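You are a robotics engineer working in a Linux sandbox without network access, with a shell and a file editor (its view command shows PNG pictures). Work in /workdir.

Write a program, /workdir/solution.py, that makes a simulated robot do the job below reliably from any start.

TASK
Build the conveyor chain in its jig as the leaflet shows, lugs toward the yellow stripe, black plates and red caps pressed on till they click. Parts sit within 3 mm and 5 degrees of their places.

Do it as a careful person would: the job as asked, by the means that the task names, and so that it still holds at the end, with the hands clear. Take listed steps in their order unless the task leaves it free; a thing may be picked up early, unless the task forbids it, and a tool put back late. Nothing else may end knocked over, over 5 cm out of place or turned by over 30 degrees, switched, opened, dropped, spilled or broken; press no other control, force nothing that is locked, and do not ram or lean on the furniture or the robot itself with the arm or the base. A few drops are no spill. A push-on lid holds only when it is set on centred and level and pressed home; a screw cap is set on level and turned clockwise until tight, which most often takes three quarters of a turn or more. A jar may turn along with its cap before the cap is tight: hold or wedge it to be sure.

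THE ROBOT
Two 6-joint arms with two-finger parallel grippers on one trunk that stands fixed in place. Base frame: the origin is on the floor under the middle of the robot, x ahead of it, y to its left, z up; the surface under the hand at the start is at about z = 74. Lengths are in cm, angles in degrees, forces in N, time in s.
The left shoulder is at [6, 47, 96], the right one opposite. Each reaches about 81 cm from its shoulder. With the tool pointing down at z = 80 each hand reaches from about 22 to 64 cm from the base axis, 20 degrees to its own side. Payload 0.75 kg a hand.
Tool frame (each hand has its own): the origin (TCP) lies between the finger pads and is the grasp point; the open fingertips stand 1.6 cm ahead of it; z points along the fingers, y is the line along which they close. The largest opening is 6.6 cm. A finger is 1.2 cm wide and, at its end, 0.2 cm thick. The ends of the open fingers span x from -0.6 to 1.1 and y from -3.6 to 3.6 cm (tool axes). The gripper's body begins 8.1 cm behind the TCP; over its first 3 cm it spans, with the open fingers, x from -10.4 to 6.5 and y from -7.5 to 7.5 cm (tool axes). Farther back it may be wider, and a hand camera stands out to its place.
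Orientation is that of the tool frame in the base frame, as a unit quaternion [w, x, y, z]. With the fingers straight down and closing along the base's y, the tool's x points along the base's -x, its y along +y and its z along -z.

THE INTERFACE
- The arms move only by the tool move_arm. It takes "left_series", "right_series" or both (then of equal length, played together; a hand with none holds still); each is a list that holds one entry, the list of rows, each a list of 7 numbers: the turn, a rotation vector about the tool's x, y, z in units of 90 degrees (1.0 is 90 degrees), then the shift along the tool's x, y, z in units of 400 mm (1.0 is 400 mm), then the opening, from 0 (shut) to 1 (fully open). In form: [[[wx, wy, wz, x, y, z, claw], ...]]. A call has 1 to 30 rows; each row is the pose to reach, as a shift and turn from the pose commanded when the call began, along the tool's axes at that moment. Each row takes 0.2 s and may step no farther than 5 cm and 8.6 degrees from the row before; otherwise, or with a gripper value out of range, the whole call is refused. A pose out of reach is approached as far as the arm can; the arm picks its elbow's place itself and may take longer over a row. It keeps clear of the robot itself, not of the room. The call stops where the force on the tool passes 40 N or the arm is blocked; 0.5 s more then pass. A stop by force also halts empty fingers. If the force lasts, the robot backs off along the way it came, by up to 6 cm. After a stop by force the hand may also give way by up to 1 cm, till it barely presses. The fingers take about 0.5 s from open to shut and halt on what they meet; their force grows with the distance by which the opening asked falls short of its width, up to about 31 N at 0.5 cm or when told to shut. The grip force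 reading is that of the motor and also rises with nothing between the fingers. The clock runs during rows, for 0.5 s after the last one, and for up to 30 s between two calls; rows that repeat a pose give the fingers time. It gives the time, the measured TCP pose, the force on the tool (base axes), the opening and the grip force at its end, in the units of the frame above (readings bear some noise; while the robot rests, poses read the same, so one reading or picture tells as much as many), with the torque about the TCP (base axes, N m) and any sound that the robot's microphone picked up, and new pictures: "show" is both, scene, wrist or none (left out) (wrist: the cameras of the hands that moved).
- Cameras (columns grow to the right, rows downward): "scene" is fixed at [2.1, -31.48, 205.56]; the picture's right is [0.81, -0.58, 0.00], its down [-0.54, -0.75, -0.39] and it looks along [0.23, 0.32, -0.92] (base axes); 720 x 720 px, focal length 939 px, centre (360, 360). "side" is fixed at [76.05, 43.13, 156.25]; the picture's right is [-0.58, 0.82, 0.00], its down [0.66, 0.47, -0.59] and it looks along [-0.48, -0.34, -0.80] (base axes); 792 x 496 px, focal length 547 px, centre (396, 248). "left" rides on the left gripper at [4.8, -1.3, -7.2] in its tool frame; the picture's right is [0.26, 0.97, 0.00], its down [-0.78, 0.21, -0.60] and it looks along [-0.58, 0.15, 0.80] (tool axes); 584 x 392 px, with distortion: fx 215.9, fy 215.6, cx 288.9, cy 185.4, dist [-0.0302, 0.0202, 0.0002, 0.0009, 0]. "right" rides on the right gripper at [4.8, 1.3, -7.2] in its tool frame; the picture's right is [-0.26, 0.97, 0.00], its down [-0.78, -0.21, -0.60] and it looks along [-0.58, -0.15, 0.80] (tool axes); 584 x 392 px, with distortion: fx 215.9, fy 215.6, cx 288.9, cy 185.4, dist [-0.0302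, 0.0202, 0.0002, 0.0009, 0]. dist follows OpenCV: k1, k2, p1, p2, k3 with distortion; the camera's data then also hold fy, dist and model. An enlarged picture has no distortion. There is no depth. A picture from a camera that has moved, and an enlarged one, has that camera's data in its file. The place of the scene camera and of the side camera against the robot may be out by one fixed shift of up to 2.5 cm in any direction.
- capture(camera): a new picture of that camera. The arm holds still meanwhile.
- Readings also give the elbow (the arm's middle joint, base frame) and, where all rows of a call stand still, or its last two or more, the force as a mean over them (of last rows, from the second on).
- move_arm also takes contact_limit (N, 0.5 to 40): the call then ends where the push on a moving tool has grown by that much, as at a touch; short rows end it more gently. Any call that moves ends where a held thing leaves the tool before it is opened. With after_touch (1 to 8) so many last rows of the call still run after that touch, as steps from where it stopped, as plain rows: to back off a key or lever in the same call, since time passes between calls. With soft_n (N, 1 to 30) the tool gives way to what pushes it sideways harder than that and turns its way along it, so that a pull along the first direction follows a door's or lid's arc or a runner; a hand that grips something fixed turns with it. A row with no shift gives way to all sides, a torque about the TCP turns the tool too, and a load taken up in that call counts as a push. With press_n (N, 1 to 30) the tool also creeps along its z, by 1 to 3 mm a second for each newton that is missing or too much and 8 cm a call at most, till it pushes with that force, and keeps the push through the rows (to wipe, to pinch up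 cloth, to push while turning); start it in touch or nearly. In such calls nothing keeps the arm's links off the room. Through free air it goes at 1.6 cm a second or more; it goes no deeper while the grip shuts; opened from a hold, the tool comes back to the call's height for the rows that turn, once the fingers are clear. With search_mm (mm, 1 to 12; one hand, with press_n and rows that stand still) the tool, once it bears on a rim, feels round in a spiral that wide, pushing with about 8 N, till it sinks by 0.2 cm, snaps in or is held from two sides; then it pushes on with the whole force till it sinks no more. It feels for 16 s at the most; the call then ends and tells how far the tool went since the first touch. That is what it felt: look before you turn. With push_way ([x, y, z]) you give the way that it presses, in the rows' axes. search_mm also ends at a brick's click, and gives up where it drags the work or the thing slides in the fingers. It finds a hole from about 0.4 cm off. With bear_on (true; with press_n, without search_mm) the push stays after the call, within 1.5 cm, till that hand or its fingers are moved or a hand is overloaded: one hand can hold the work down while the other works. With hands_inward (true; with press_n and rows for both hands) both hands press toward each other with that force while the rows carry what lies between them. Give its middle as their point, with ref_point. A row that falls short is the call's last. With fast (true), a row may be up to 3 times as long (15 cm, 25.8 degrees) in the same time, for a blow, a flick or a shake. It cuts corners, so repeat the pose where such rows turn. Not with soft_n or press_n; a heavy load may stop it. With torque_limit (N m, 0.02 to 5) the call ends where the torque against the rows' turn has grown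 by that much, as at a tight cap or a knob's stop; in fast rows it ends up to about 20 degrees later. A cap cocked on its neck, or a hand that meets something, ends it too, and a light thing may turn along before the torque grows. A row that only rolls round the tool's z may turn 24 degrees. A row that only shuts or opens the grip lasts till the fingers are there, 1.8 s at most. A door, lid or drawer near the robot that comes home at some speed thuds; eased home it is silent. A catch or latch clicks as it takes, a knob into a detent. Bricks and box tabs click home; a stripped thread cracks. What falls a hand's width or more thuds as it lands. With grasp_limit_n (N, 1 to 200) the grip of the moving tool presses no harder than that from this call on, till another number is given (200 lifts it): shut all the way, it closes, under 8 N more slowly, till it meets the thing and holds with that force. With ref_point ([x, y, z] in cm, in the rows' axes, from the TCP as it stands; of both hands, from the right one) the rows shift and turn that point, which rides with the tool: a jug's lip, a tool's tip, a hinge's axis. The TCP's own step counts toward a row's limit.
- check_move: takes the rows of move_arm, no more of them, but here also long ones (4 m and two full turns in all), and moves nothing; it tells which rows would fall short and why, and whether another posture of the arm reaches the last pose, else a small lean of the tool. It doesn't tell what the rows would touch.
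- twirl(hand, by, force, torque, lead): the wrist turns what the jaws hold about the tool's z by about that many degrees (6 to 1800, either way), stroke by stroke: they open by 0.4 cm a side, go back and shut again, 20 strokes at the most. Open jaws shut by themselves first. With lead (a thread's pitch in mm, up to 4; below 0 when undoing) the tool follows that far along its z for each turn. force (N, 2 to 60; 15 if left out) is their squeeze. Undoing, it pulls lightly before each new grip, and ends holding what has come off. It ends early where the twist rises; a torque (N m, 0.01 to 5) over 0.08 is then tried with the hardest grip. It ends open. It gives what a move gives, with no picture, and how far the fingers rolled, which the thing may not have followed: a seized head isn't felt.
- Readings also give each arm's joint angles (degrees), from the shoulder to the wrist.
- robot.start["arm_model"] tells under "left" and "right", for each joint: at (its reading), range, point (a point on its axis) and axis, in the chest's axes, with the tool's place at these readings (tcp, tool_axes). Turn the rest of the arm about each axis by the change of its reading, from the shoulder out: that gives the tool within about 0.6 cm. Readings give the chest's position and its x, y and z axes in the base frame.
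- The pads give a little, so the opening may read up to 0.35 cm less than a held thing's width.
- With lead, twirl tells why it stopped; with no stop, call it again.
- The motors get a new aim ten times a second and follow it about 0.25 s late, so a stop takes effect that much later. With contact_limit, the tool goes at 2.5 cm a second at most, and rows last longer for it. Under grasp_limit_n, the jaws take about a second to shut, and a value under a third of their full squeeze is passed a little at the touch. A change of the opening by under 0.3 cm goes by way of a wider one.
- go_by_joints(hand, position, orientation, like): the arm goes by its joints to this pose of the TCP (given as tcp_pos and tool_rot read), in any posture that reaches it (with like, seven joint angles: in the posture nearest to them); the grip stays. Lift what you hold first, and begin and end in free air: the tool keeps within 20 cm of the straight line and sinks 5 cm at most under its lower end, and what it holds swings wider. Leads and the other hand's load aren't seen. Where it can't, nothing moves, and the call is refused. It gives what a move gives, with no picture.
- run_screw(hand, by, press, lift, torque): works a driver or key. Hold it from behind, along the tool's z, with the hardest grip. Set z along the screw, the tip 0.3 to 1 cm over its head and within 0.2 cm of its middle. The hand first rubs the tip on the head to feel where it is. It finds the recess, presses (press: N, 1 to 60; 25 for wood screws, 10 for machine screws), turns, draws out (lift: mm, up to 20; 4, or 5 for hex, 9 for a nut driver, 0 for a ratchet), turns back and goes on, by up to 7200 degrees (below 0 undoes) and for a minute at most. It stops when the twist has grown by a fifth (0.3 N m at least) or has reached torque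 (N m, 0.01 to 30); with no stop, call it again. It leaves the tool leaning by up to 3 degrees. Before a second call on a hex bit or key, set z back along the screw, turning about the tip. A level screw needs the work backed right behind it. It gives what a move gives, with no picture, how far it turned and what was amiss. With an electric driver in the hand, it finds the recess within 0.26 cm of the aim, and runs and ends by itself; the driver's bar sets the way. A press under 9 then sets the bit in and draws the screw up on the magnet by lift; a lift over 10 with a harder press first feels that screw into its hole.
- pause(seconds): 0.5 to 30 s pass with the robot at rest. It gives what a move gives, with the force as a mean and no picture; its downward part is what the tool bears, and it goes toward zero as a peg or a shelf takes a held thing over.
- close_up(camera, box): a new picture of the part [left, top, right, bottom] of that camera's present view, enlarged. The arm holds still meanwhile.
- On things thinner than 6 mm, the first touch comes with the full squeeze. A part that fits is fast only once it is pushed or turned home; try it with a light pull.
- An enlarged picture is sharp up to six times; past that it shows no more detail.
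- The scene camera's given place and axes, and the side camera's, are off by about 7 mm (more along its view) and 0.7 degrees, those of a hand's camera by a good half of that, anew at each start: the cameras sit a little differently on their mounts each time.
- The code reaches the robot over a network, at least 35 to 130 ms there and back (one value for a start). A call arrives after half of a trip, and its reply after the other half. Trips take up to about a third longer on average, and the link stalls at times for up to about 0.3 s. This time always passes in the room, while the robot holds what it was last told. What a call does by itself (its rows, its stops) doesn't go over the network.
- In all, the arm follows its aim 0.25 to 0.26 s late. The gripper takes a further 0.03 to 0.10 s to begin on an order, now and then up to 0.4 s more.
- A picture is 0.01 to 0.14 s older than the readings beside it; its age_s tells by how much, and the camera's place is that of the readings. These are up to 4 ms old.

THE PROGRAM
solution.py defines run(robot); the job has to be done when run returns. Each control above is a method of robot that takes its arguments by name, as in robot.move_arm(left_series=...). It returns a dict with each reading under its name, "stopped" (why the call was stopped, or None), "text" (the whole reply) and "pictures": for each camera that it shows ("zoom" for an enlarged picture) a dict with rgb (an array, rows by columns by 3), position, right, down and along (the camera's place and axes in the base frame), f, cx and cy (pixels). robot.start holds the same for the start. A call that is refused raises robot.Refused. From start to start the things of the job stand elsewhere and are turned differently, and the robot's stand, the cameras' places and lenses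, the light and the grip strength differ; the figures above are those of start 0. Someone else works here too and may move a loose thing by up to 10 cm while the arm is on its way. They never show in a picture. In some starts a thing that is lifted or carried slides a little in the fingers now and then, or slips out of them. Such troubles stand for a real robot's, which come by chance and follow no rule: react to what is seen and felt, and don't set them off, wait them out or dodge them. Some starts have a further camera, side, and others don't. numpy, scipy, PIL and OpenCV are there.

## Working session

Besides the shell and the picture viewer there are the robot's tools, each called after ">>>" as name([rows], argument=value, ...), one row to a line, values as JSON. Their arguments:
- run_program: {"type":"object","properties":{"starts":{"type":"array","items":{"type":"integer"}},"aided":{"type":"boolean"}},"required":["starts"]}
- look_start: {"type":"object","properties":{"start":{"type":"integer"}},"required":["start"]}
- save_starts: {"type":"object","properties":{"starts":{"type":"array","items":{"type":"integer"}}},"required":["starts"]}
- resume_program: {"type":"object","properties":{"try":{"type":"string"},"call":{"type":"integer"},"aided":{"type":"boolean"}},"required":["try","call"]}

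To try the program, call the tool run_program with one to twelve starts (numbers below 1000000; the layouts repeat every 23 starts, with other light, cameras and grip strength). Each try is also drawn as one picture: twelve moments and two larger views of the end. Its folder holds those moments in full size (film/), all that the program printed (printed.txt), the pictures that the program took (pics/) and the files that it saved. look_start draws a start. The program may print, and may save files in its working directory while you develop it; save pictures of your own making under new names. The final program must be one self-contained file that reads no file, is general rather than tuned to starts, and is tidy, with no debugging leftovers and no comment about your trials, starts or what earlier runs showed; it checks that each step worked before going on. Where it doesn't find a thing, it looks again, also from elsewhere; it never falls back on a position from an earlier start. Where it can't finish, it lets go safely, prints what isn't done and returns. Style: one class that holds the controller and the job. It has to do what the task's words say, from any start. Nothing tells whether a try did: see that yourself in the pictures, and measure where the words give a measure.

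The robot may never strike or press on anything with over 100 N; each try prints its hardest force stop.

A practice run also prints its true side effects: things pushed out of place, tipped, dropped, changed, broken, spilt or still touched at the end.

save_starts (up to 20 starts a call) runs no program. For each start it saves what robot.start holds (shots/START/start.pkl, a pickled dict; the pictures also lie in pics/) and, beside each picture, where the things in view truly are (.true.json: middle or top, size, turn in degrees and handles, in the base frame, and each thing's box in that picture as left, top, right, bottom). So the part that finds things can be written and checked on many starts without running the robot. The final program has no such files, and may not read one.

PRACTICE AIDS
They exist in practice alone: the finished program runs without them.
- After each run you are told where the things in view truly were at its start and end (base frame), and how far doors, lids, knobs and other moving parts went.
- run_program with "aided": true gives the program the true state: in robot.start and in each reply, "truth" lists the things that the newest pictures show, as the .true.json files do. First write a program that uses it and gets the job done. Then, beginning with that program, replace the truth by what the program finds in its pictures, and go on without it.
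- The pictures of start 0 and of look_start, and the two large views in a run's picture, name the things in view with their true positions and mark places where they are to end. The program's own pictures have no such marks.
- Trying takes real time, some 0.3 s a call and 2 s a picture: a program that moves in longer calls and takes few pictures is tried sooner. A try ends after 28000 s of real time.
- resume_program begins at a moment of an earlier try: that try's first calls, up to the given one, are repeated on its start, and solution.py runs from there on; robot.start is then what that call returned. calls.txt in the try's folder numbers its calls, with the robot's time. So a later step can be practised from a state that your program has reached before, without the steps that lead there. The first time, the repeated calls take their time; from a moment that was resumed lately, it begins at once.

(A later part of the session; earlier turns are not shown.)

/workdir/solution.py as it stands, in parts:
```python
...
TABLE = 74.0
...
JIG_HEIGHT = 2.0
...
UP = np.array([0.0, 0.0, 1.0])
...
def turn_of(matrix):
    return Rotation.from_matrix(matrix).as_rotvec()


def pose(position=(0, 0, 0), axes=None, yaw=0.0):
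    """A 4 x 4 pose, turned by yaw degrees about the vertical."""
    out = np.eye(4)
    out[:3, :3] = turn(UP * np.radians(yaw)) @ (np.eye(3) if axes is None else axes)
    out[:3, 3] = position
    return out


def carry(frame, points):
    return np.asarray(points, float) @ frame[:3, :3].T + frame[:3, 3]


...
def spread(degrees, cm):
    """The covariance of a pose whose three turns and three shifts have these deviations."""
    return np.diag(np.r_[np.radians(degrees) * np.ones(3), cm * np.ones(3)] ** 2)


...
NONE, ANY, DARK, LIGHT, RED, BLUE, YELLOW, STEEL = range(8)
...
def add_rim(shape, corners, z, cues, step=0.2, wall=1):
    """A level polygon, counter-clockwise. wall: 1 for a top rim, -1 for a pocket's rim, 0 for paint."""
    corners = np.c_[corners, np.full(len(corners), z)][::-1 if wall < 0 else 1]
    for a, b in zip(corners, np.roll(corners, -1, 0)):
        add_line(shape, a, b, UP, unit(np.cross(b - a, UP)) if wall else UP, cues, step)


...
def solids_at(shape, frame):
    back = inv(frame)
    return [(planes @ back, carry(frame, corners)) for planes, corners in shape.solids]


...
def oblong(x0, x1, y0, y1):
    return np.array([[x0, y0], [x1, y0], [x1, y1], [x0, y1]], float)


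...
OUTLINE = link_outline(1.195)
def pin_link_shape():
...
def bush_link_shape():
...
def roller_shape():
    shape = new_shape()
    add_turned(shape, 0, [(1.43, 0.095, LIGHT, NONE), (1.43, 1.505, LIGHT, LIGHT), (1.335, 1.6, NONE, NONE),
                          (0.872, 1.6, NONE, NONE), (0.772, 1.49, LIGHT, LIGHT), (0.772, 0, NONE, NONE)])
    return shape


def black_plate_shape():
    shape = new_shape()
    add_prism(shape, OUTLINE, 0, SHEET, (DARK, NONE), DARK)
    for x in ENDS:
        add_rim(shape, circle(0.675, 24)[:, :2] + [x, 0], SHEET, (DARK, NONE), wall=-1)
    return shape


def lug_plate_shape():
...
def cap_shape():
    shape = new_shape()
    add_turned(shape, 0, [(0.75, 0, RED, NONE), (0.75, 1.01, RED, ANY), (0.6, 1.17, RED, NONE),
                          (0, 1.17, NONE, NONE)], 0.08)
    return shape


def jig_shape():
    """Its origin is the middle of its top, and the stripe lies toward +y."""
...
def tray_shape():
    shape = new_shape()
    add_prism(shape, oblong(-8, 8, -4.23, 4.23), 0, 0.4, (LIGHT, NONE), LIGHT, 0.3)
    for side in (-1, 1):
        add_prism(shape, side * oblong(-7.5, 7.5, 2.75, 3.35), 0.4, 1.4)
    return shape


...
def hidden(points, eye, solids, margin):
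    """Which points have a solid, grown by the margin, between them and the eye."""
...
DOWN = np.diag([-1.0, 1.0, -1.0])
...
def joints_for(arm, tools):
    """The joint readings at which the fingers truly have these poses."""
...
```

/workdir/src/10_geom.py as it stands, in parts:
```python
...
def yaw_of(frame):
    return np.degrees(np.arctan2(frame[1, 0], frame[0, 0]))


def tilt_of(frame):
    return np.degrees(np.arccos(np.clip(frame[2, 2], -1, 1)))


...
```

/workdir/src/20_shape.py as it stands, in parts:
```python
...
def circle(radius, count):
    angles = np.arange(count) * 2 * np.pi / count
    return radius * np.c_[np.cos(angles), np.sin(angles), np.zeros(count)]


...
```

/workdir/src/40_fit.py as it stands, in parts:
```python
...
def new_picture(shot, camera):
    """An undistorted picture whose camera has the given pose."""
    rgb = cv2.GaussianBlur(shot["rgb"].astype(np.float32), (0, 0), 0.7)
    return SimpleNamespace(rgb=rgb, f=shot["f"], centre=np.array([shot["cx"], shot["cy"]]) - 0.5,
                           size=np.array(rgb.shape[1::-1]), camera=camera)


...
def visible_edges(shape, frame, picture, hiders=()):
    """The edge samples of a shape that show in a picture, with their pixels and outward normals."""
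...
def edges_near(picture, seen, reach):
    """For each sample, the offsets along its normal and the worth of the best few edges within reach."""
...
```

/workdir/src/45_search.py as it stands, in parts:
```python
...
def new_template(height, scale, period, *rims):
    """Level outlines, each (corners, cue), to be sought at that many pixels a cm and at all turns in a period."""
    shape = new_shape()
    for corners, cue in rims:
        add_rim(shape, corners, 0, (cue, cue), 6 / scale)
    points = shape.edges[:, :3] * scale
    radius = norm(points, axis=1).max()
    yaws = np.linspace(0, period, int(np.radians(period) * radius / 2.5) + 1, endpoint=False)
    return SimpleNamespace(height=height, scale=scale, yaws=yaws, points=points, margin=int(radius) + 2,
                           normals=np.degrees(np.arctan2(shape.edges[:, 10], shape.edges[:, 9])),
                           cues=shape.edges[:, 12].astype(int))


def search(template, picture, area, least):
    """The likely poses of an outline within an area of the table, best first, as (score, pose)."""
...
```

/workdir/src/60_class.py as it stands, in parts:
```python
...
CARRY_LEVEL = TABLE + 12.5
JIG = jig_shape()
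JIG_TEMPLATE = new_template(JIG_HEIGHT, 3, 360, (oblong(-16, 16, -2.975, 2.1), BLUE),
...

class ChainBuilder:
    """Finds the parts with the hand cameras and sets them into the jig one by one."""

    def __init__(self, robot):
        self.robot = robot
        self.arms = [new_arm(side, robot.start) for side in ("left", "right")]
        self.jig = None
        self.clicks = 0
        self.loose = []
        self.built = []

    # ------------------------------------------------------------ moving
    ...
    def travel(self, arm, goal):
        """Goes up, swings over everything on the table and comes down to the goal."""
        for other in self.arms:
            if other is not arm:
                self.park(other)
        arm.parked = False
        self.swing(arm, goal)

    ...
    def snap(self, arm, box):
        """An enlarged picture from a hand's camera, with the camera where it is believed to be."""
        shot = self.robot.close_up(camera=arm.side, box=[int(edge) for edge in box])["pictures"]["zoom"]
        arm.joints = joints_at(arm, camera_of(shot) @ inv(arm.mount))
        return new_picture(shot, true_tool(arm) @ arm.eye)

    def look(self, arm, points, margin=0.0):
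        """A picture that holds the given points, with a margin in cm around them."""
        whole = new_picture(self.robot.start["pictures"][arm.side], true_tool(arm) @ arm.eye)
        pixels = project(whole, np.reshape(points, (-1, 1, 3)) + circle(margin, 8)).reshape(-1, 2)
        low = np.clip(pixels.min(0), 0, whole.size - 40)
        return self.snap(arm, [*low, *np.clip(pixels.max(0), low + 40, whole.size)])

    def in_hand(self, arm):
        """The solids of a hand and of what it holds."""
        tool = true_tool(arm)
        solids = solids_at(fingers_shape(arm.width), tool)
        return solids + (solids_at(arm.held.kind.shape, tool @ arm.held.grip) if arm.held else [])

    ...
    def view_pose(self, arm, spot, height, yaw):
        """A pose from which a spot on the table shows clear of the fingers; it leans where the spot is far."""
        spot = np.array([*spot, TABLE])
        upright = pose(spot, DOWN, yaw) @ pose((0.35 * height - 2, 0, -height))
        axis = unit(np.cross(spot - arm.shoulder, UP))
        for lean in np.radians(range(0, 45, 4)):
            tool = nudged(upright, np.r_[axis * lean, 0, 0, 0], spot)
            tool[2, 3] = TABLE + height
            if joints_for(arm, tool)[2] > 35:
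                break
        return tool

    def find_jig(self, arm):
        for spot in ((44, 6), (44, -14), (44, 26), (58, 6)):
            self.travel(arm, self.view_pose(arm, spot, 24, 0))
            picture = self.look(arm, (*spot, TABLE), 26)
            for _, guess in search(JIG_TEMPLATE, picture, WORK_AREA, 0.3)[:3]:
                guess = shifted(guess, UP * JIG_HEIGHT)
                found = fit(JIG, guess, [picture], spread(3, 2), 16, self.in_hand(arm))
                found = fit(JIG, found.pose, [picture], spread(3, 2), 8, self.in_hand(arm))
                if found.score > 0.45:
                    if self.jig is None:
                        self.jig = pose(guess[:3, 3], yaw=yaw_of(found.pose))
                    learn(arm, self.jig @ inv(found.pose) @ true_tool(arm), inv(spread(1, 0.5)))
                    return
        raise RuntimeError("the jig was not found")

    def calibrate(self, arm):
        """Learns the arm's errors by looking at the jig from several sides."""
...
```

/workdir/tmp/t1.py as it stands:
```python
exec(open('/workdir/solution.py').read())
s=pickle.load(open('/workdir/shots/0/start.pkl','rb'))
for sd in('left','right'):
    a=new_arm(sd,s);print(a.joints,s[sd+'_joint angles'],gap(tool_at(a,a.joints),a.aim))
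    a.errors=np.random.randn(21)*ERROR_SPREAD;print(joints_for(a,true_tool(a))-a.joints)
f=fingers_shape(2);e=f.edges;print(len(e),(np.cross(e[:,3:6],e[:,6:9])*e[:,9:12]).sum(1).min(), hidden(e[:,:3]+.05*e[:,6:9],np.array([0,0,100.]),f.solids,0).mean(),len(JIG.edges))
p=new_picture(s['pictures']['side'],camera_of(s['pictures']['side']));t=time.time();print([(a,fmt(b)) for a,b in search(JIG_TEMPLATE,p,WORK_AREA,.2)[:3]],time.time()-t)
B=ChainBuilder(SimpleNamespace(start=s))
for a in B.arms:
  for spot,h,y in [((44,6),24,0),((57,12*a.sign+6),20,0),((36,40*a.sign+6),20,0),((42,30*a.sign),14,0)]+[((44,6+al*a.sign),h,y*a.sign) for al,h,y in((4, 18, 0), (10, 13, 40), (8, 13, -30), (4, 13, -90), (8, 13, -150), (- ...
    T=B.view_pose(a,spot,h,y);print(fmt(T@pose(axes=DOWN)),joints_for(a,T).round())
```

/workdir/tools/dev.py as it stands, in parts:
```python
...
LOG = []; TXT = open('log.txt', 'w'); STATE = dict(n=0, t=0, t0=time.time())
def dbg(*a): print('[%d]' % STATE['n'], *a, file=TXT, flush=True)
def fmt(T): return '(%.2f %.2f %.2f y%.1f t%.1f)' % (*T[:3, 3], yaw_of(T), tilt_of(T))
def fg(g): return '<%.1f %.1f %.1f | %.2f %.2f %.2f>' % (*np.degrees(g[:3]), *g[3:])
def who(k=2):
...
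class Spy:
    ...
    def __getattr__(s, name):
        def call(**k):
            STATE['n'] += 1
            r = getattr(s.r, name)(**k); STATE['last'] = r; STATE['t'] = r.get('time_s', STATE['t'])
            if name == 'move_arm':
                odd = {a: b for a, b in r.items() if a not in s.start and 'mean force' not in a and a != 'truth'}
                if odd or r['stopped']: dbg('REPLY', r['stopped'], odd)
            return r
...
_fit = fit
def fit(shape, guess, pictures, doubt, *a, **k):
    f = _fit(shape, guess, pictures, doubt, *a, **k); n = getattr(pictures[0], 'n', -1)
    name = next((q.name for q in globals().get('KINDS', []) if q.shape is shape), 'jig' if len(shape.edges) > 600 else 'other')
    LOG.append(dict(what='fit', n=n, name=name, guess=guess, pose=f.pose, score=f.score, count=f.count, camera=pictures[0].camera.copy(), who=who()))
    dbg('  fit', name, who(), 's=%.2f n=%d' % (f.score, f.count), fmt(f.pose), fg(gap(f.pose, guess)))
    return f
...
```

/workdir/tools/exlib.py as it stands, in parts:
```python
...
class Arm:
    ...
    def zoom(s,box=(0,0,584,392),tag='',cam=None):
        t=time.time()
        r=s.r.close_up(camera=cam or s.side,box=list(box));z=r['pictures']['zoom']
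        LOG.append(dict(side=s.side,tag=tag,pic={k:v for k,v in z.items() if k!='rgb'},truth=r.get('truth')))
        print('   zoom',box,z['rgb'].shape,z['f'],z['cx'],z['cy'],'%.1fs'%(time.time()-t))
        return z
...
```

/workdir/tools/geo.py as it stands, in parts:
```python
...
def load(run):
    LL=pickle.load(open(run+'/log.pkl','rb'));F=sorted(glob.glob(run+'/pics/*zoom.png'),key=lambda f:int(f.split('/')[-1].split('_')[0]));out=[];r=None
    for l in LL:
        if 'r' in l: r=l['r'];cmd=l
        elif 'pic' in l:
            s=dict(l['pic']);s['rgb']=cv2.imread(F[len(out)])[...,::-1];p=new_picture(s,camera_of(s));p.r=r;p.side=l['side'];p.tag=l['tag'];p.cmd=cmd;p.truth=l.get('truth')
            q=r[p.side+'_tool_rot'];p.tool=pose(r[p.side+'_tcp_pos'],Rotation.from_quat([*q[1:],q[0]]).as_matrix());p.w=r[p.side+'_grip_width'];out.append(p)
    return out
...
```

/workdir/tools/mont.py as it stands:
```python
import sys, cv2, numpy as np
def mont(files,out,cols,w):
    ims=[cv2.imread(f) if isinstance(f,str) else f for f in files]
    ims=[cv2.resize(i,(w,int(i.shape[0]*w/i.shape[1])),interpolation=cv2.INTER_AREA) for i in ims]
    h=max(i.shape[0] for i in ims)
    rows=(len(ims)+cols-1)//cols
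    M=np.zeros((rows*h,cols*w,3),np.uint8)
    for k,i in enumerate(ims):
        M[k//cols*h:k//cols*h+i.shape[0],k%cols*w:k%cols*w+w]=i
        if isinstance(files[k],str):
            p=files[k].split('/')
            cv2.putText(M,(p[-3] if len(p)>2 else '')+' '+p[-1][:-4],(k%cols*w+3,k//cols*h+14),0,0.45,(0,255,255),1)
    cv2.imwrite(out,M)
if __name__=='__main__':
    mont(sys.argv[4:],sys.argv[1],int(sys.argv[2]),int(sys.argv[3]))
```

```bash
cd /workdir && sed -i "s/and 'mean force' not in a/and 'mean force' not in a and 'allow a turn' not in a/" tools/dev.py && ls runs/008_start1/pics/*zoom.png | tr '\n' ' ' | sed 's/runs.008_start1.pics.//g'; python3 tools/mont.py tmp/a.jpg 3 584 runs/008_start1/pics/0{09,23,25,27,29,52,54,56,58}_zoom.png
```

```text
004_zoom.png 007_zoom.png 010_zoom.png 013_zoom.png 015_zoom.png 017_zoom.png 020_zoom.png 022_zoom.png 025_zoom.png 027_zoom.png 029_zoom.png 032_zoom.png 034_zoom.png 039_zoom.png 041_zoom.png 044_zoom.png 047_zoom.png 049_zoom.png 051_zoom.png 054_zoom.png 056_zoom.png 059_zoom.png 061_zoom.png 063_zoom.png 066_zoom.png 068_zoom.png [ WARN:0@0.045] global loadsave.cpp:275 findDecoder imread_('runs/008_start1/pics/009_zoom.png'): can't open/read file: check file path/integrity
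[ WARN:0@0.045] global loadsave.cpp:275 findDecoder imread_('runs/008_start1/pics/023_zoom.png'): can't open/read file: check file path/integrity
[ WARN:0@0.099] global loadsave.cpp:275 findDecoder imread_('runs/008_start1/pics/052_zoom.png'): can't open/read file: check file path/integrity
[ WARN:0@0.144] global loadsave.cpp:275 findDecoder imread_('runs/008_start1/pics/058_zoom.png'): can't open/read file: check file path/integrity
Traceback (most recent call last):
  File "/workdir/tools/mont.py", line 15, in <module>
    mont(sys.argv[4:],sys.argv[1],int(sys.argv[2]),int(sys.argv[3]))
    ~~~~^^^^^^^^^^^^^^^^^^^^^^^^^^^^^^^^^^^^^^^^^^^^^^^^^^^^^^^^^^^^
  File "/workdir/tools/mont.py", line 4, in mont
    ims=[cv2.resize(i,(w,int(i.shape[0]*w/i.shape[1])),interpolation=cv2.INTER_AREA) for i in ims]
                             ^^^^^^^
AttributeError: 'NoneType' object has no attribute 'shape'
```

View /workdir/tmp/a.jpg

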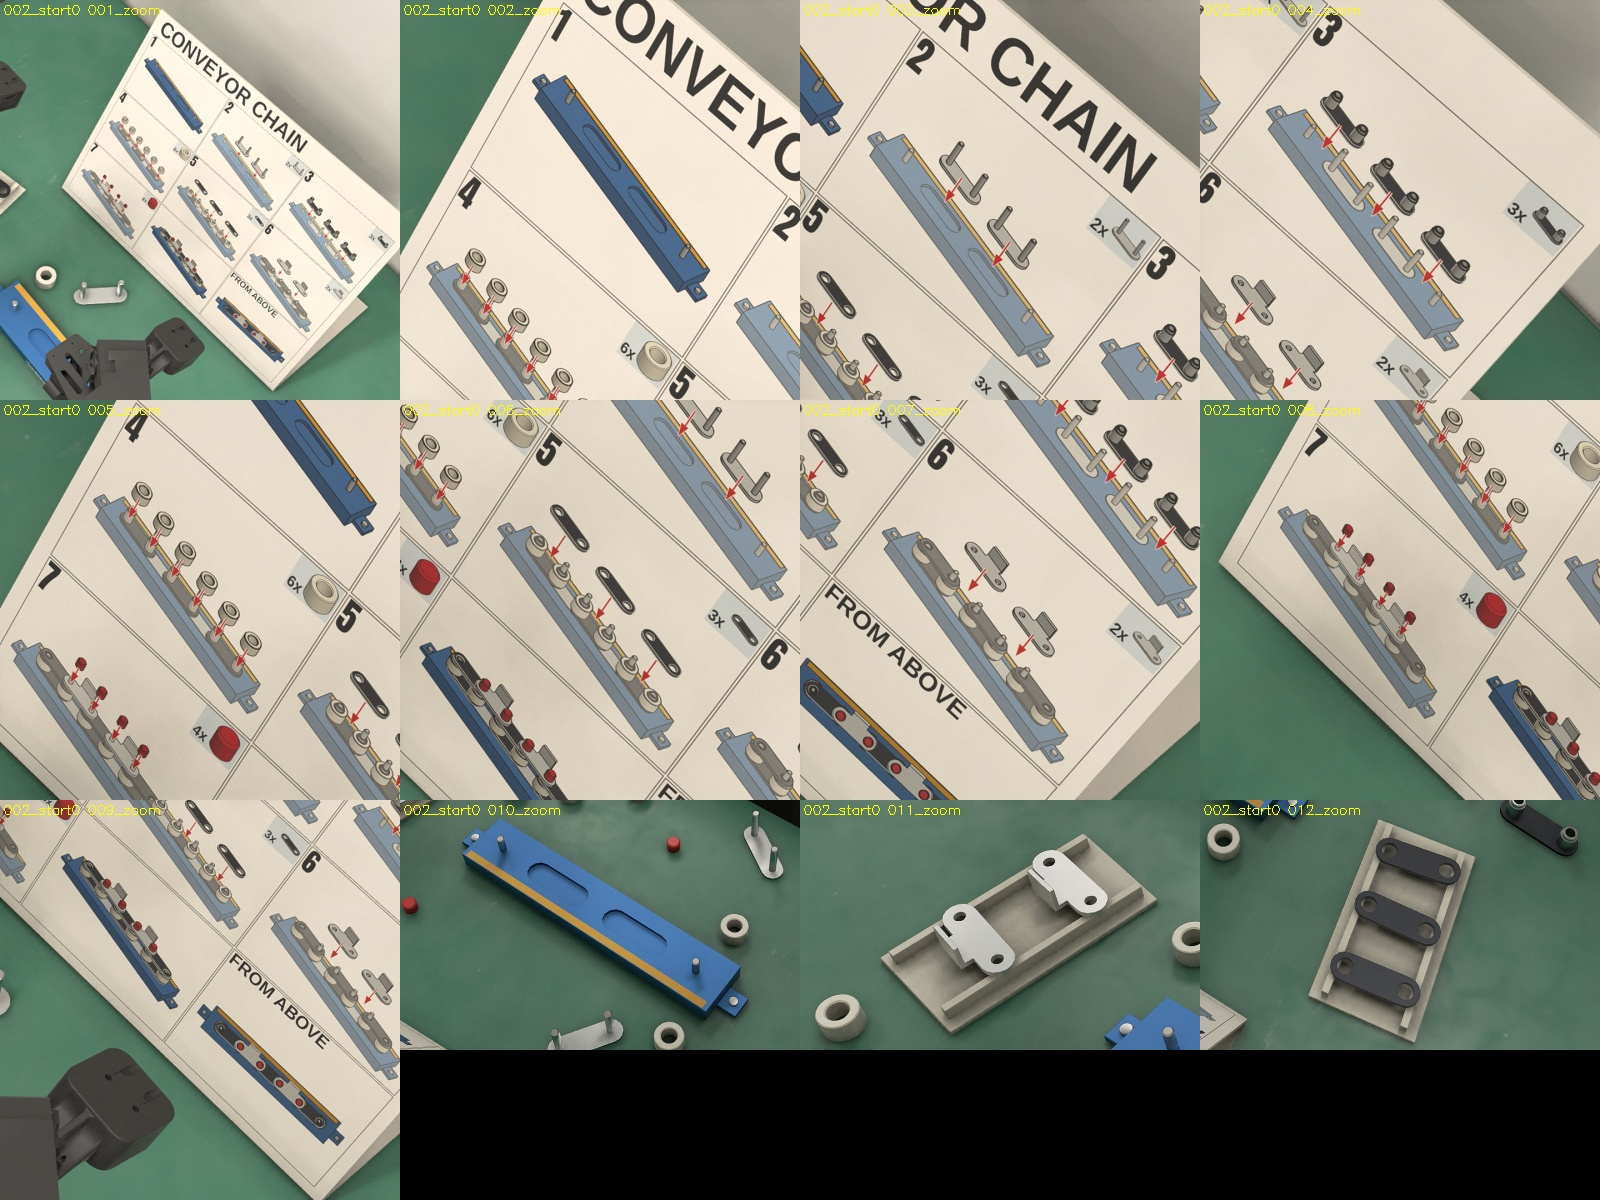

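```bash
cd /workdir && cat > tools/lib.py <<'E'
import pickle,glob,sys,time,json,os
for f in sorted(glob.glob('/workdir/src/*.py')): exec(compile(open(f).read(),f,'exec')) if not os.path.basename(f)[0] in '6789' else None
exec(''.join(open(f).read() for f in sorted(glob.glob('/workdir/src/[6-9]*.py'))))
sys.path.insert(0,'/workdir/tools')
from mont import mont
np.set_printoptions(suppress=True,linewidth=200,precision=2)
def fmt(T): return '(%.2f %.2f %.2f y%.1f t%.1f)' % (*T[:3, 3], yaw_of(T), tilt_of(T))
def fg(g): return '<%.1f %.1f %.1f | %.2f %.2f %.2f>' % (*np.degrees(g[:3]), *g[3:])
class Run:
    def __init__(s,name):
        s.dir=glob.glob('/workdir/runs/'+name.replace(':','_start')+('' if ':' in name else '*'))[0];s.log=pickle.load(open(s.dir+'/log.pkl','rb'))
        F=sorted(glob.glob(s.dir+'/pics/*zoom.png'),key=lambda f:int(f.split('/')[-1].split('_')[0]));P=[l for l in s.log if l['what']=='pic']
        if len(F)!=len(P): print('pics',len(F),'logged',len(P))
        s.pics={l['n']:dict(l,file=f) for l,f in zip(P,F)}
        for l in P:
            f=s.dir+'/p%d.jpg'%l['n']
            if os.path.exists(f): s.pics[l['n']]=dict(l,file=f)
    def pic(s,n):
        l=s.pics[n];p=new_picture(dict(rgb=cv2.imread(l['file'])[...,::-1],f=l['f'],cx=l['centre'][0]+.5,cy=l['centre'][1]+.5),l['camera']);p.l=l;p.n=n;p.tool=l['camera']@inv(l['eye']);return p
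    def fits(s,n): return [l for l in s.log if l['what']=='fit' and l['n']==n]
def draw(p,items,hiders=(),s=1.5,im=None):
    if im is None: im=cv2.resize(np.clip(p.rgb,0,255).astype(np.uint8)[...,::-1],None,fx=s,fy=s,interpolation=cv2.INTER_CUBIC)
    for sh,T in items:
        v=visible_edges(sh,T,p,hiders)
        if not len(v.index): continue
        o,w=edges_near(p,v,3);h=(w*np.exp(-.5*(o/1.1)**2)).max(1)
        for u,k in zip(v.pixels,h): cv2.circle(im,tuple(int(round(x*16)) for x in (u+.5)*s-.5),16,(0,255,255) if k>.4 else (255,0,255),-1,cv2.LINE_AA,4)
    return im
def label(im,t,at=(4,22),c=(0,255,255),k=.7): cv2.putText(im,t,tuple(map(int,at)),0,k,(0,0,0),4);cv2.putText(im,t,tuple(map(int,at)),0,k,c,1,cv2.LINE_AA);return im
E
cat > tools/see.py <<'E'
# see.py run cols width n n n-m ...  (prefix r: raw)
exec(open('/workdir/tools/lib.py').read())
if os.path.exists('/workdir/tmp/a.jpg'): os.remove('/workdir/tmp/a.jpg')
R=Run(sys.argv[1]);ims=[]
for a in sys.argv[4:]:
    if ':' in a: R=Run(a);continue
    raw=a[0]=='r';a=a.lstrip('r').split('-')
    for n in range(int(a[0]),int(a[-1])+1):
        if n not in R.pics: continue
        p=R.pic(n);im=draw(p,[])
        if not raw:
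            for l in R.fits(n):
                if 'dots' in l:
                    for u,k in zip(*l['dots']): cv2.circle(im,tuple(int(round(x*16)) for x in (u+.5)*1.5-.5),16,(0,255,255) if k>.4 else (255,0,255),-1,cv2.LINE_AA,4)
        ims.append(label(im,'%d %s'%(n,p.l['who'].split('<')[0])))
mont(ims,'/workdir/tmp/a.jpg',int(sys.argv[2]),int(sys.argv[3]))
E
python3 - <<'E'
s=open('/workdir/tools/dev.py').read()
s=s.replace("def fit(shape, guess, pictures, doubt, *a, **k):\n    f = _fit(shape, guess, pictures, doubt, *a, **k);","def fit(shape, guess, pictures, doubt, reach=8, hiders=(), *a, **k):\n    f = _fit(shape, guess, pictures, doubt, reach, hiders, *a, **k);")
s=s.replace("    dbg('  fit', name","""    v = visible_edges(shape, f.pose, pictures[0], hiders)
    if len(v.index): o, w = edges_near(pictures[0], v, 3); LOG[-1]['dots'] = (v.pixels.astype(np.float32), (w * np.exp(-.5 * (o / 1.1) ** 2)).max(1).astype(np.float16))
    dbg('  fit', name""")
open('/workdir/tools/dev.py','w').write(s)
E
python3 tools/see.py 008 3 540 9 23-29 52-58
```

```text
(no output)
```

View /workdir/tmp/a.jpg

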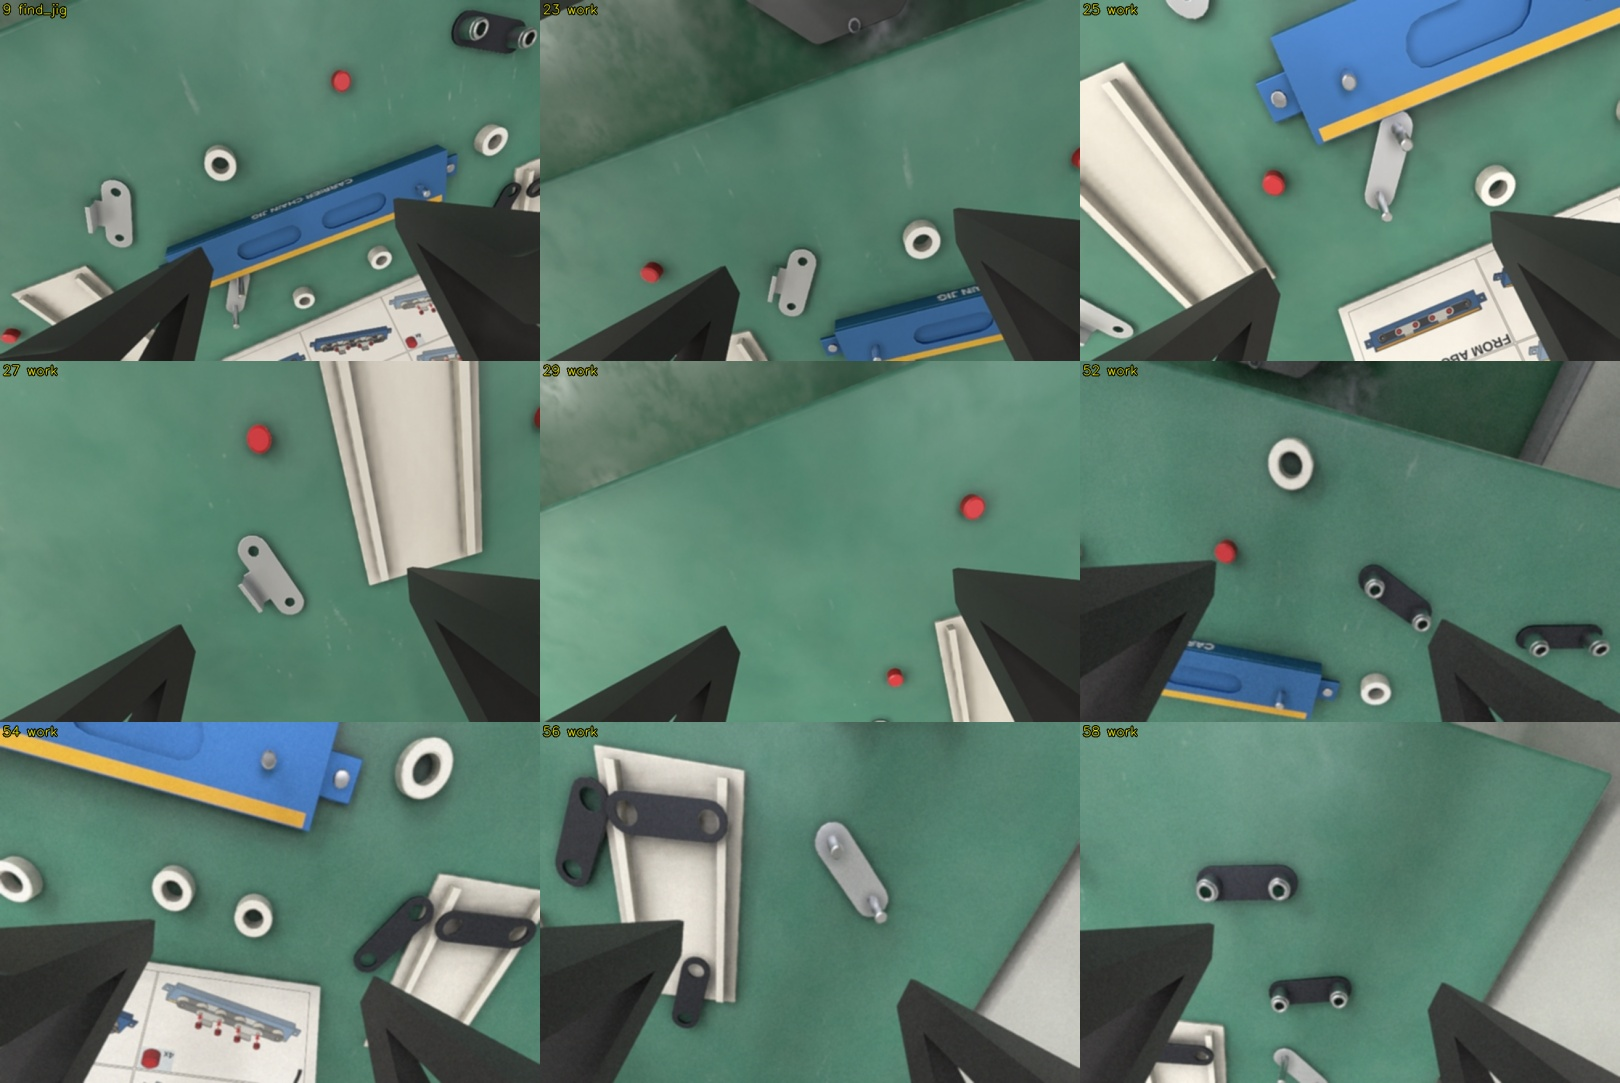

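```bash
cd /workdir && python3 - <<'E'
exec(open('/workdir/tools/geo.py').read())
P=load('runs/004_start0')
c=[(i,p.w,round(p.f)) for i,p in enumerate(P) if p.f<330 and p.w<3.5];print(c)
mont([P[i].rgb[...,::-1].astype(np.uint8) for i,_,_ in sorted(c,key=lambda a:a[2])[:1]]+[cv2.imread('shots/1/pics/000_left.png')],'tmp/a.jpg',2,584)
E
```

```text
[]
```

View /workdir/tmp/a.jpg

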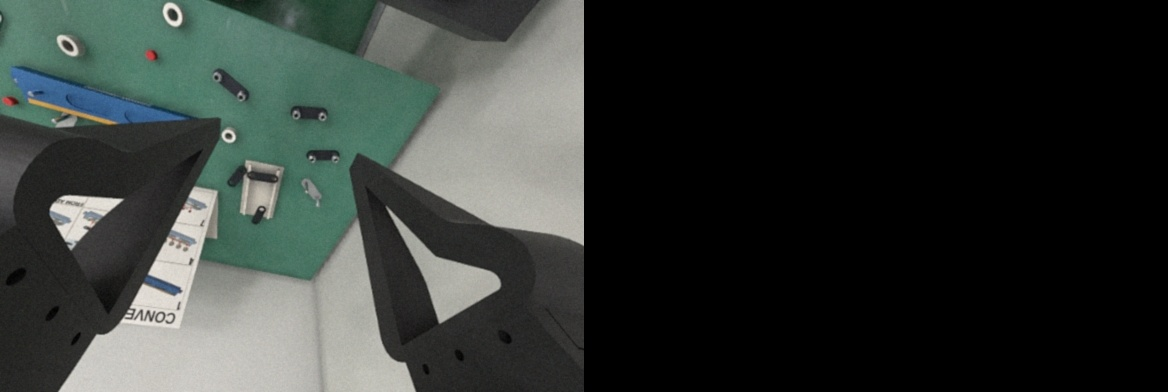

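```bash
cd /workdir && python3 - <<'E'
s=open('src/60_class.py').read()
s=s.replace("pose((0.35 * height - 2, 0, -height))","pose((0.24 * height - 3, 0, -height))")
a=s.index("JIG = jig_shape()");b=s.index("class ChainBuilder")
s=s[:a]+"\n\n"+s[b:]
s=s.replace("self.view_pose(arm, spot, 24, 0))\n            picture","self.view_pose(arm, spot, 28, 0))\n            picture")
s=s.replace("        self.loose = []\n","        self.loose = []\n        self.fixed = []\n")
open('src/60_class.py','w').write(s)
s=open('src/45_search.py').read()
s=s.replace("add_rim(shape, corners, 0, (cue, cue), 6 / scale)","add_rim(shape, corners, 0, (cue, cue), 7 / scale)")
open('src/45_search.py','w').write(s)
E
cat > src/55_kinds.py <<'E'
# ---------------------------------------------------------------- the kinds of things

def new_kind(name, shape, turns, holds=()):
    """`turns` are the yaws at which it looks the same."""
    corners = np.vstack([corners for _, corners in shape.solids])
    return SimpleNamespace(name=name, shape=shape, turns=turns, holds=holds, corners=corners,
                           radius=norm(corners[:, :2], axis=1).max(), height=corners[:, 2].max())


ROUND = tuple(range(0, 360, 20))
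PIN_LINK = new_kind("pin link", pin_link_shape(), (0, 180))
BUSH_LINK = new_kind("bush link", bush_link_shape(), (0, 180))
ROLLER = new_kind("roller", roller_shape(), ROUND)
BLACK_PLATE = new_kind("black plate", black_plate_shape(), (0, 180))
LUG_PLATE = new_kind("lug plate", lug_plate_shape(), (0,))
CAP = new_kind("cap", cap_shape(), ROUND)
TRAY = new_kind("tray", tray_shape(), (0, 180))
KINDS = (PIN_LINK, BUSH_LINK, ROLLER, BLACK_PLATE, LUG_PLATE, CAP, TRAY)

JIG = jig_shape()
JIG_TEMPLATE = new_template(JIG_HEIGHT, 3, 360, (oblong(-16, 16, -2.975, 2.1), BLUE),
                            (oblong(-15.54, 15.54, 2.1, 2.958), YELLOW))
LEAFLET_TEMPLATE = new_template(0, 3, 360, (oblong(0, 5, -21.1, 21.1), LIGHT))
SOUGHT = ((new_template(0.4, 4, 180, (oblong(-8, 8, -4.23, 4.23), LIGHT)), [TRAY]),
          (new_template(0.6, 12, 1, (circle(0.78, 12)[:, :2], RED)), [CAP]),
          (new_template(1.5, 10, 1, (circle(1.45, 12)[:, :2], LIGHT), (circle(0.78, 12)[::-1, :2], LIGHT)), [ROLLER]),
          (new_template(0.7, 8, 180, (OUTLINE, DARK)), [BUSH_LINK, BLACK_PLATE]),
          (new_template(0.7, 8, 180, (OUTLINE, ANY)), [PIN_LINK, LUG_PLATE]))


E
cat > src/65_scan.py <<'E'
    # ------------------------------------------------------------ finding the parts

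    def identify(self, arm, kinds, guess):
        """Takes a close look at something seen, and notes it if it is one of the kinds."""
        picture = self.look(arm, carry(guess, kinds[0].corners), 1.2)
        hiders = self.in_hand(arm)
        tries = []
        for kind in kinds:
            for start in [guess @ pose(yaw=yaw) for yaw in (0, 180) if yaw == 0 or yaw not in kind.turns]:
                found = fit(kind.shape, start, [picture], spread(4, 1.0), 18, hiders)
                tries.append((fit(kind.shape, found.pose, [picture], spread(4, 1.0), 8, hiders), kind))
        found, kind = max(tries, key=lambda one: one[0].score)
        if found.score > 0.5:
            self.loose.append(SimpleNamespace(kind=kind, pose=found.pose, score=found.score))

    def scan(self, arm, spot, height=32):
        """Looks over the table around a spot and notes the things there that are not known yet."""
        self.travel(arm, self.view_pose(arm, spot, height, 0))
        area = np.array(spot) + [[-15, -18], [15, 18]]
        picture = self.look(arm, np.c_[oblong(*area.T.ravel()), [TABLE] * 4])
        for template, kinds in SOUGHT:
            for _, guess in search(template, picture, area, 0.4):
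                known = any(norm(thing.pose[:2, 3] - guess[:2, 3]) < 1.2 and (thing.kind is TRAY) == (TRAY in kinds)
                            for thing in self.loose)
                if not known and not hidden(guess[None, :3, 3] + UP, picture.camera[:3, 3], self.fixed, 0)[0]:
                    self.identify(arm, kinds, guess)

E
cat > tmp/job1.py <<'E'
    def work(self):
        for arm in self.arms[::-1]:
            self.calibrate(arm)
            self.fixed = solids_at(JIG, self.jig)
            print(arm.side, np.degrees(arm.errors[:6]).round(1), arm.errors[12:15].round(1))
            for spot in ((28, 12), (46, 12), (64, 12), (64, 36), (46, 36), (30, 36)):
                spot = (spot[0], spot[1] * arm.sign + 6)
                self.travel(arm, self.view_pose(arm, spot, 32, 0))
                area = np.array(spot) + [[-15, -18], [15, 18]]
                picture = self.look(arm, np.c_[oblong(*area.T.ravel()), [TABLE] * 4])
                LOG[-1]['area'] = area
        self.travel(arm, self.view_pose(arm, (64, 6), 32, -15))
        self.snap(arm, (0, 0, 584, 392))
        for p, y in (((28, 10, 90), 130), ((26, 30, 84), 130)):
            self.travel(arm, pose(p, DOWN, -y))
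            self.snap(arm, (0, 0, 584, 392))
        for x in (24, 22, 21, 20, 19, 18):
          for yaw in (0, -90, -160):
            step = inv(arm.aim) @ pose((x, 20, 76), DOWN, yaw)
            r = self.robot.check_move(left_series=[[np.r_[turn_of(step[:3, :3]) * 2 / np.pi, step[:3, 3] / 40, 1].tolist()]])
            dbg('CHECK', x, yaw, r['text'][:300])


def run(robot):
    ChainBuilder(robot).work()
E
cat src/*.py tmp/job1.py tools/dev.py > solution.py; cd tmp; sed -i 's/^for a in B.arms:/for a in B.arms:\n  for sp in ((28, 12), (46, 12), (64, 12), (64, 36), (46, 36), (30, 36)): T=B.view_pose(a,(sp[0],sp[1]*a.sign+6),32,0);print(fmt(T@pose(axes=DOWN)),joints_for(a,T).round())\n  continue/' t1.py; python3 t1.py | tail -12
```

```text
(23.32 18.00 106.00 y0.0 t0.0) [-59.   7.  83.   0.  89. -59.]
(41.32 18.00 106.00 y0.0 t0.0) [-39.  32.  50.   0.  98. -39.]
(51.58 21.87 106.00 y0.9 t16.0) [-29.  34.  49.   1.  81. -29.]
(54.93 42.38 106.00 y0.0 t8.0) [-5. 34. 48.  0. 90. -5.]
(41.32 42.00 106.00 y0.0 t0.0) [-8. 11. 79.  0. 90. -8.]
(25.32 42.00 106.00 y0.0 t0.0) [-14. -19. 107.  -0.  92. -14.]
(23.32 -6.00 106.00 y0.0 t0.0) [67. 29. 55.  0. 96. 67.]
(38.23 -9.16 106.00 y-0.3 t8.0) [50. 35. 46. -1. 91. 49.]
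(50.57 -12.18 106.00 y-1.7 t20.0) [38. 42. 36. -1. 82. 38.]
(55.09 -31.24 106.00 y-0.2 t8.0) [18. 40. 37. -0. 94. 18.]
(41.32 -30.00 106.00 y0.0 t0.0) [26. 18. 70.  0. 92. 26.]
(25.32 -30.00 106.00 y0.0 t0.0) [41. -8. 98.  0. 89. 41.]
```

```bash
cd /workdir && python3 - <<'E'
s=open('src/60_class.py').read()
s=s.replace("np.radians(range(0, 45, 4))","np.radians(sorted(range(-24, 45, 4), key=abs))").replace('''            if joints_for(arm, tool)[2] > 35:
''','''            if (joints_for(arm, tool)[1:3] > (-5, 35)).all():
''')
open('src/60_class.py','w').write(s)
E
cat src/*.py tmp/job1.py tools/dev.py > solution.py
```

```text
(no output)
```

>>> run_program(starts=[9])

```text
start 9: the program ran to its end; ended at 84 s after 90 calls; force stops 0; side effects: none; picture: runs/009_start9/film.png
truly, at the start (base frame, cm): pin link middle [21.0, 23.7, 76.1], turned 110.0 degrees; lug plate middle [37.2, -19.3, 76.4], turned -90.0 degrees; pin link middle [48.0, 27.8, 76.1], turned -128.0 degrees; lug plate middle [47.5, -2.8, 75.0], turned -14.0 degrees; bush link middle [27.7, 45.9, 75.2], turned -131.0 degrees; bush link middle [27.5, 24.2, 75.2], turned -71.0 degrees; bush link middle [20.5, 38.0, 75.2], turned -72.0 degrees; white chain roller middle [26.3, 3.7, 74.8], turned -109.0 degrees; white chain roller middle [46.2, 6.4, 74.8], turned 8.0 degrees; white chain roller middle [26.6, -33.4, 74.8], turned 9.0 degrees; white chain roller middle [48.8, 16.5, 74.8], turned 18.0 degrees; white chain roller middle [27.2, 10.9, 74.8], turned -121.0 degrees; white chain roller middle [36.1, -32.3, 74.8], turned 179.0 degrees; red pin cap middle [21.9, -19.8, 74.6], turned 177.0 degrees; red pin cap middle [44.7, -10.9, 74.6], turned -132.0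 degrees; red pin cap middle [42.3, -28.8, 74.6], turned 1.0 degrees
truly, at the end (base frame, cm): pin link middle [21.0, 23.7, 76.1], turned 110.0 degrees; lug plate middle [37.2, -19.3, 76.4], turned -90.0 degrees; pin link middle [48.0, 27.8, 76.1], turned -128.0 degrees; lug plate middle [47.5, -2.8, 75.0], turned -14.0 degrees; bush link middle [27.7, 45.9, 75.2], turned -131.0 degrees; bush link middle [27.5, 24.2, 75.2], turned -71.0 degrees; bush link middle [20.5, 38.0, 75.2], turned -72.0 degrees; white chain roller middle [26.3, 3.7, 74.8], turned -109.0 degrees; white chain roller middle [46.2, 6.4, 74.8], turned 8.0 degrees; white chain roller middle [26.6, -33.4, 74.8], turned 9.0 degrees; white chain roller middle [48.8, 16.5, 74.8], turned 18.0 degrees; white chain roller middle [27.2, 10.9, 74.8], turned -121.0 degrees; white chain roller middle [36.1, -32.3, 74.8], turned 179.0 degrees; red pin cap middle [21.9, -19.8, 74.6], turned 177.0 degrees; red pin cap middle [44.7, -10.9, 74.6], turned -132.0 degrees; red pin cap middle [42.3, -28.8, 74.6], turned 1.0 degrees
right [-0.2 -0.  -0.1  4.4 -0.2  0.1] [ 2.3 -2.3  0.3]
left [ 1.3  0.2  0.3  0.1  1.4 -1.6] [ 0.9 -2.2  0.2]
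calls 90 sim 82 real 113 cpu 4
```

```bash
cd /workdir && grep -E "CHECK|REPLY" -A2 runs/009_start9/log.txt | cut -c1-260 | head -60;  python3 tools/see.py 009 4 440 23-33 56-72
```

```text
[73] CHECK 24 0 every row is in reach
[74] CHECK 24 -90 every row is in reach
[75] CHECK 24 -160 every row is in reach
[76] CHECK 22 0 left hand would fall short: row 1 (row 1: the arm would meet the robot's body; short by 7.1 cm and 67.0 degrees; no clear posture reaches the last pose from here; it does with the tool turned by [-11.0, 11.0, 0.0] degrees about the base axes)
[77] CHECK 22 -90 left hand would fall short: row 1 (row 1: the arm would meet the robot's body; short by 7.1 cm and 22.0 degrees; no clear posture reaches the last pose from here; it does with the tool turned by [0.0, 30.0, 0.0] degrees about the base axes)
[78] CHECK 22 -160 every row is in reach
[79] CHECK 21 0 left hand would fall short: row 1 (row 1: the arm would meet the robot's body; short by 8.2 cm and 76.0 degrees; no clear posture reaches the last pose from here; it does with the tool turned by [-11.0, 11.0, 0.0] degrees about the base axes)
[80] CHECK 21 -90 left hand would fall short: row 1 (row 1: the arm would meet the robot's body; short by 8.2 cm and 25.0 degrees; no clear posture reaches the last pose from here)
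[81] CHECK 21 -160 left hand would fall short: row 1 (row 1: the arm would meet the robot's body; short by 5.4 cm and 10.0 degrees; no clear posture reaches the last pose from here; it does with the tool turned by [-5.0, 14.0, 0.0] degrees about the base axes)
[82] CHECK 20 0 left hand would fall short: row 1 (row 1: the arm would meet the robot's body; short by 9.0 cm and 83.0 degrees; no clear posture reaches the last pose from here; it does with the tool turned by [-11.0, 11.0, 0.0] degrees about the base axes)
[83] CHECK 20 -90 left hand would fall short: row 1 (row 1: the arm would meet the robot's body; short by 9.0 cm and 26.0 degrees; no clear posture reaches the last pose from here)
[84] CHECK 20 -160 left hand would fall short: row 1 (row 1: the arm would meet the robot's body; short by 7.2 cm and 14.0 degrees; no clear posture reaches the last pose from here; it does with the tool turned by [-10.0, 28.0, 0.0] degrees about the base axes
[85] CHECK 19 0 left hand would fall short: row 1 (row 1: the arm would meet the robot's body; short by 9.7 cm and 86.0 degrees; no clear posture reaches the last pose from here; it does with the tool turned by [0.0, 15.0, 0.0] degrees about the base axes)
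[86] CHECK 19 -90 left hand would fall short: row 1 (row 1: the arm would meet the robot's body; short by 9.7 cm and 28.0 degrees; no clear posture reaches the last pose from here)
[87] CHECK 19 -160 left hand would fall short: row 1 (row 1: the arm would meet the robot's body; short by 8.2 cm and 15.0 degrees; no clear posture reaches the last pose from here)
[88] CHECK 18 0 left hand would fall short: row 1 (row 1: the arm would meet the robot's body; short by 10.4 cm and 90.0 degrees; no clear posture reaches the last pose from here)
[89] CHECK 18 -90 left hand would fall short: row 1 (row 1: the arm would meet the robot's body; short by 10.5 cm and 30.0 degrees; no clear posture reaches the last pose from here)
[90] CHECK 18 -160 left hand would fall short: row 1 (row 1: the arm would meet the robot's body; short by 9.1 cm and 17.0 degrees; no clear posture reaches the last pose from here)
```

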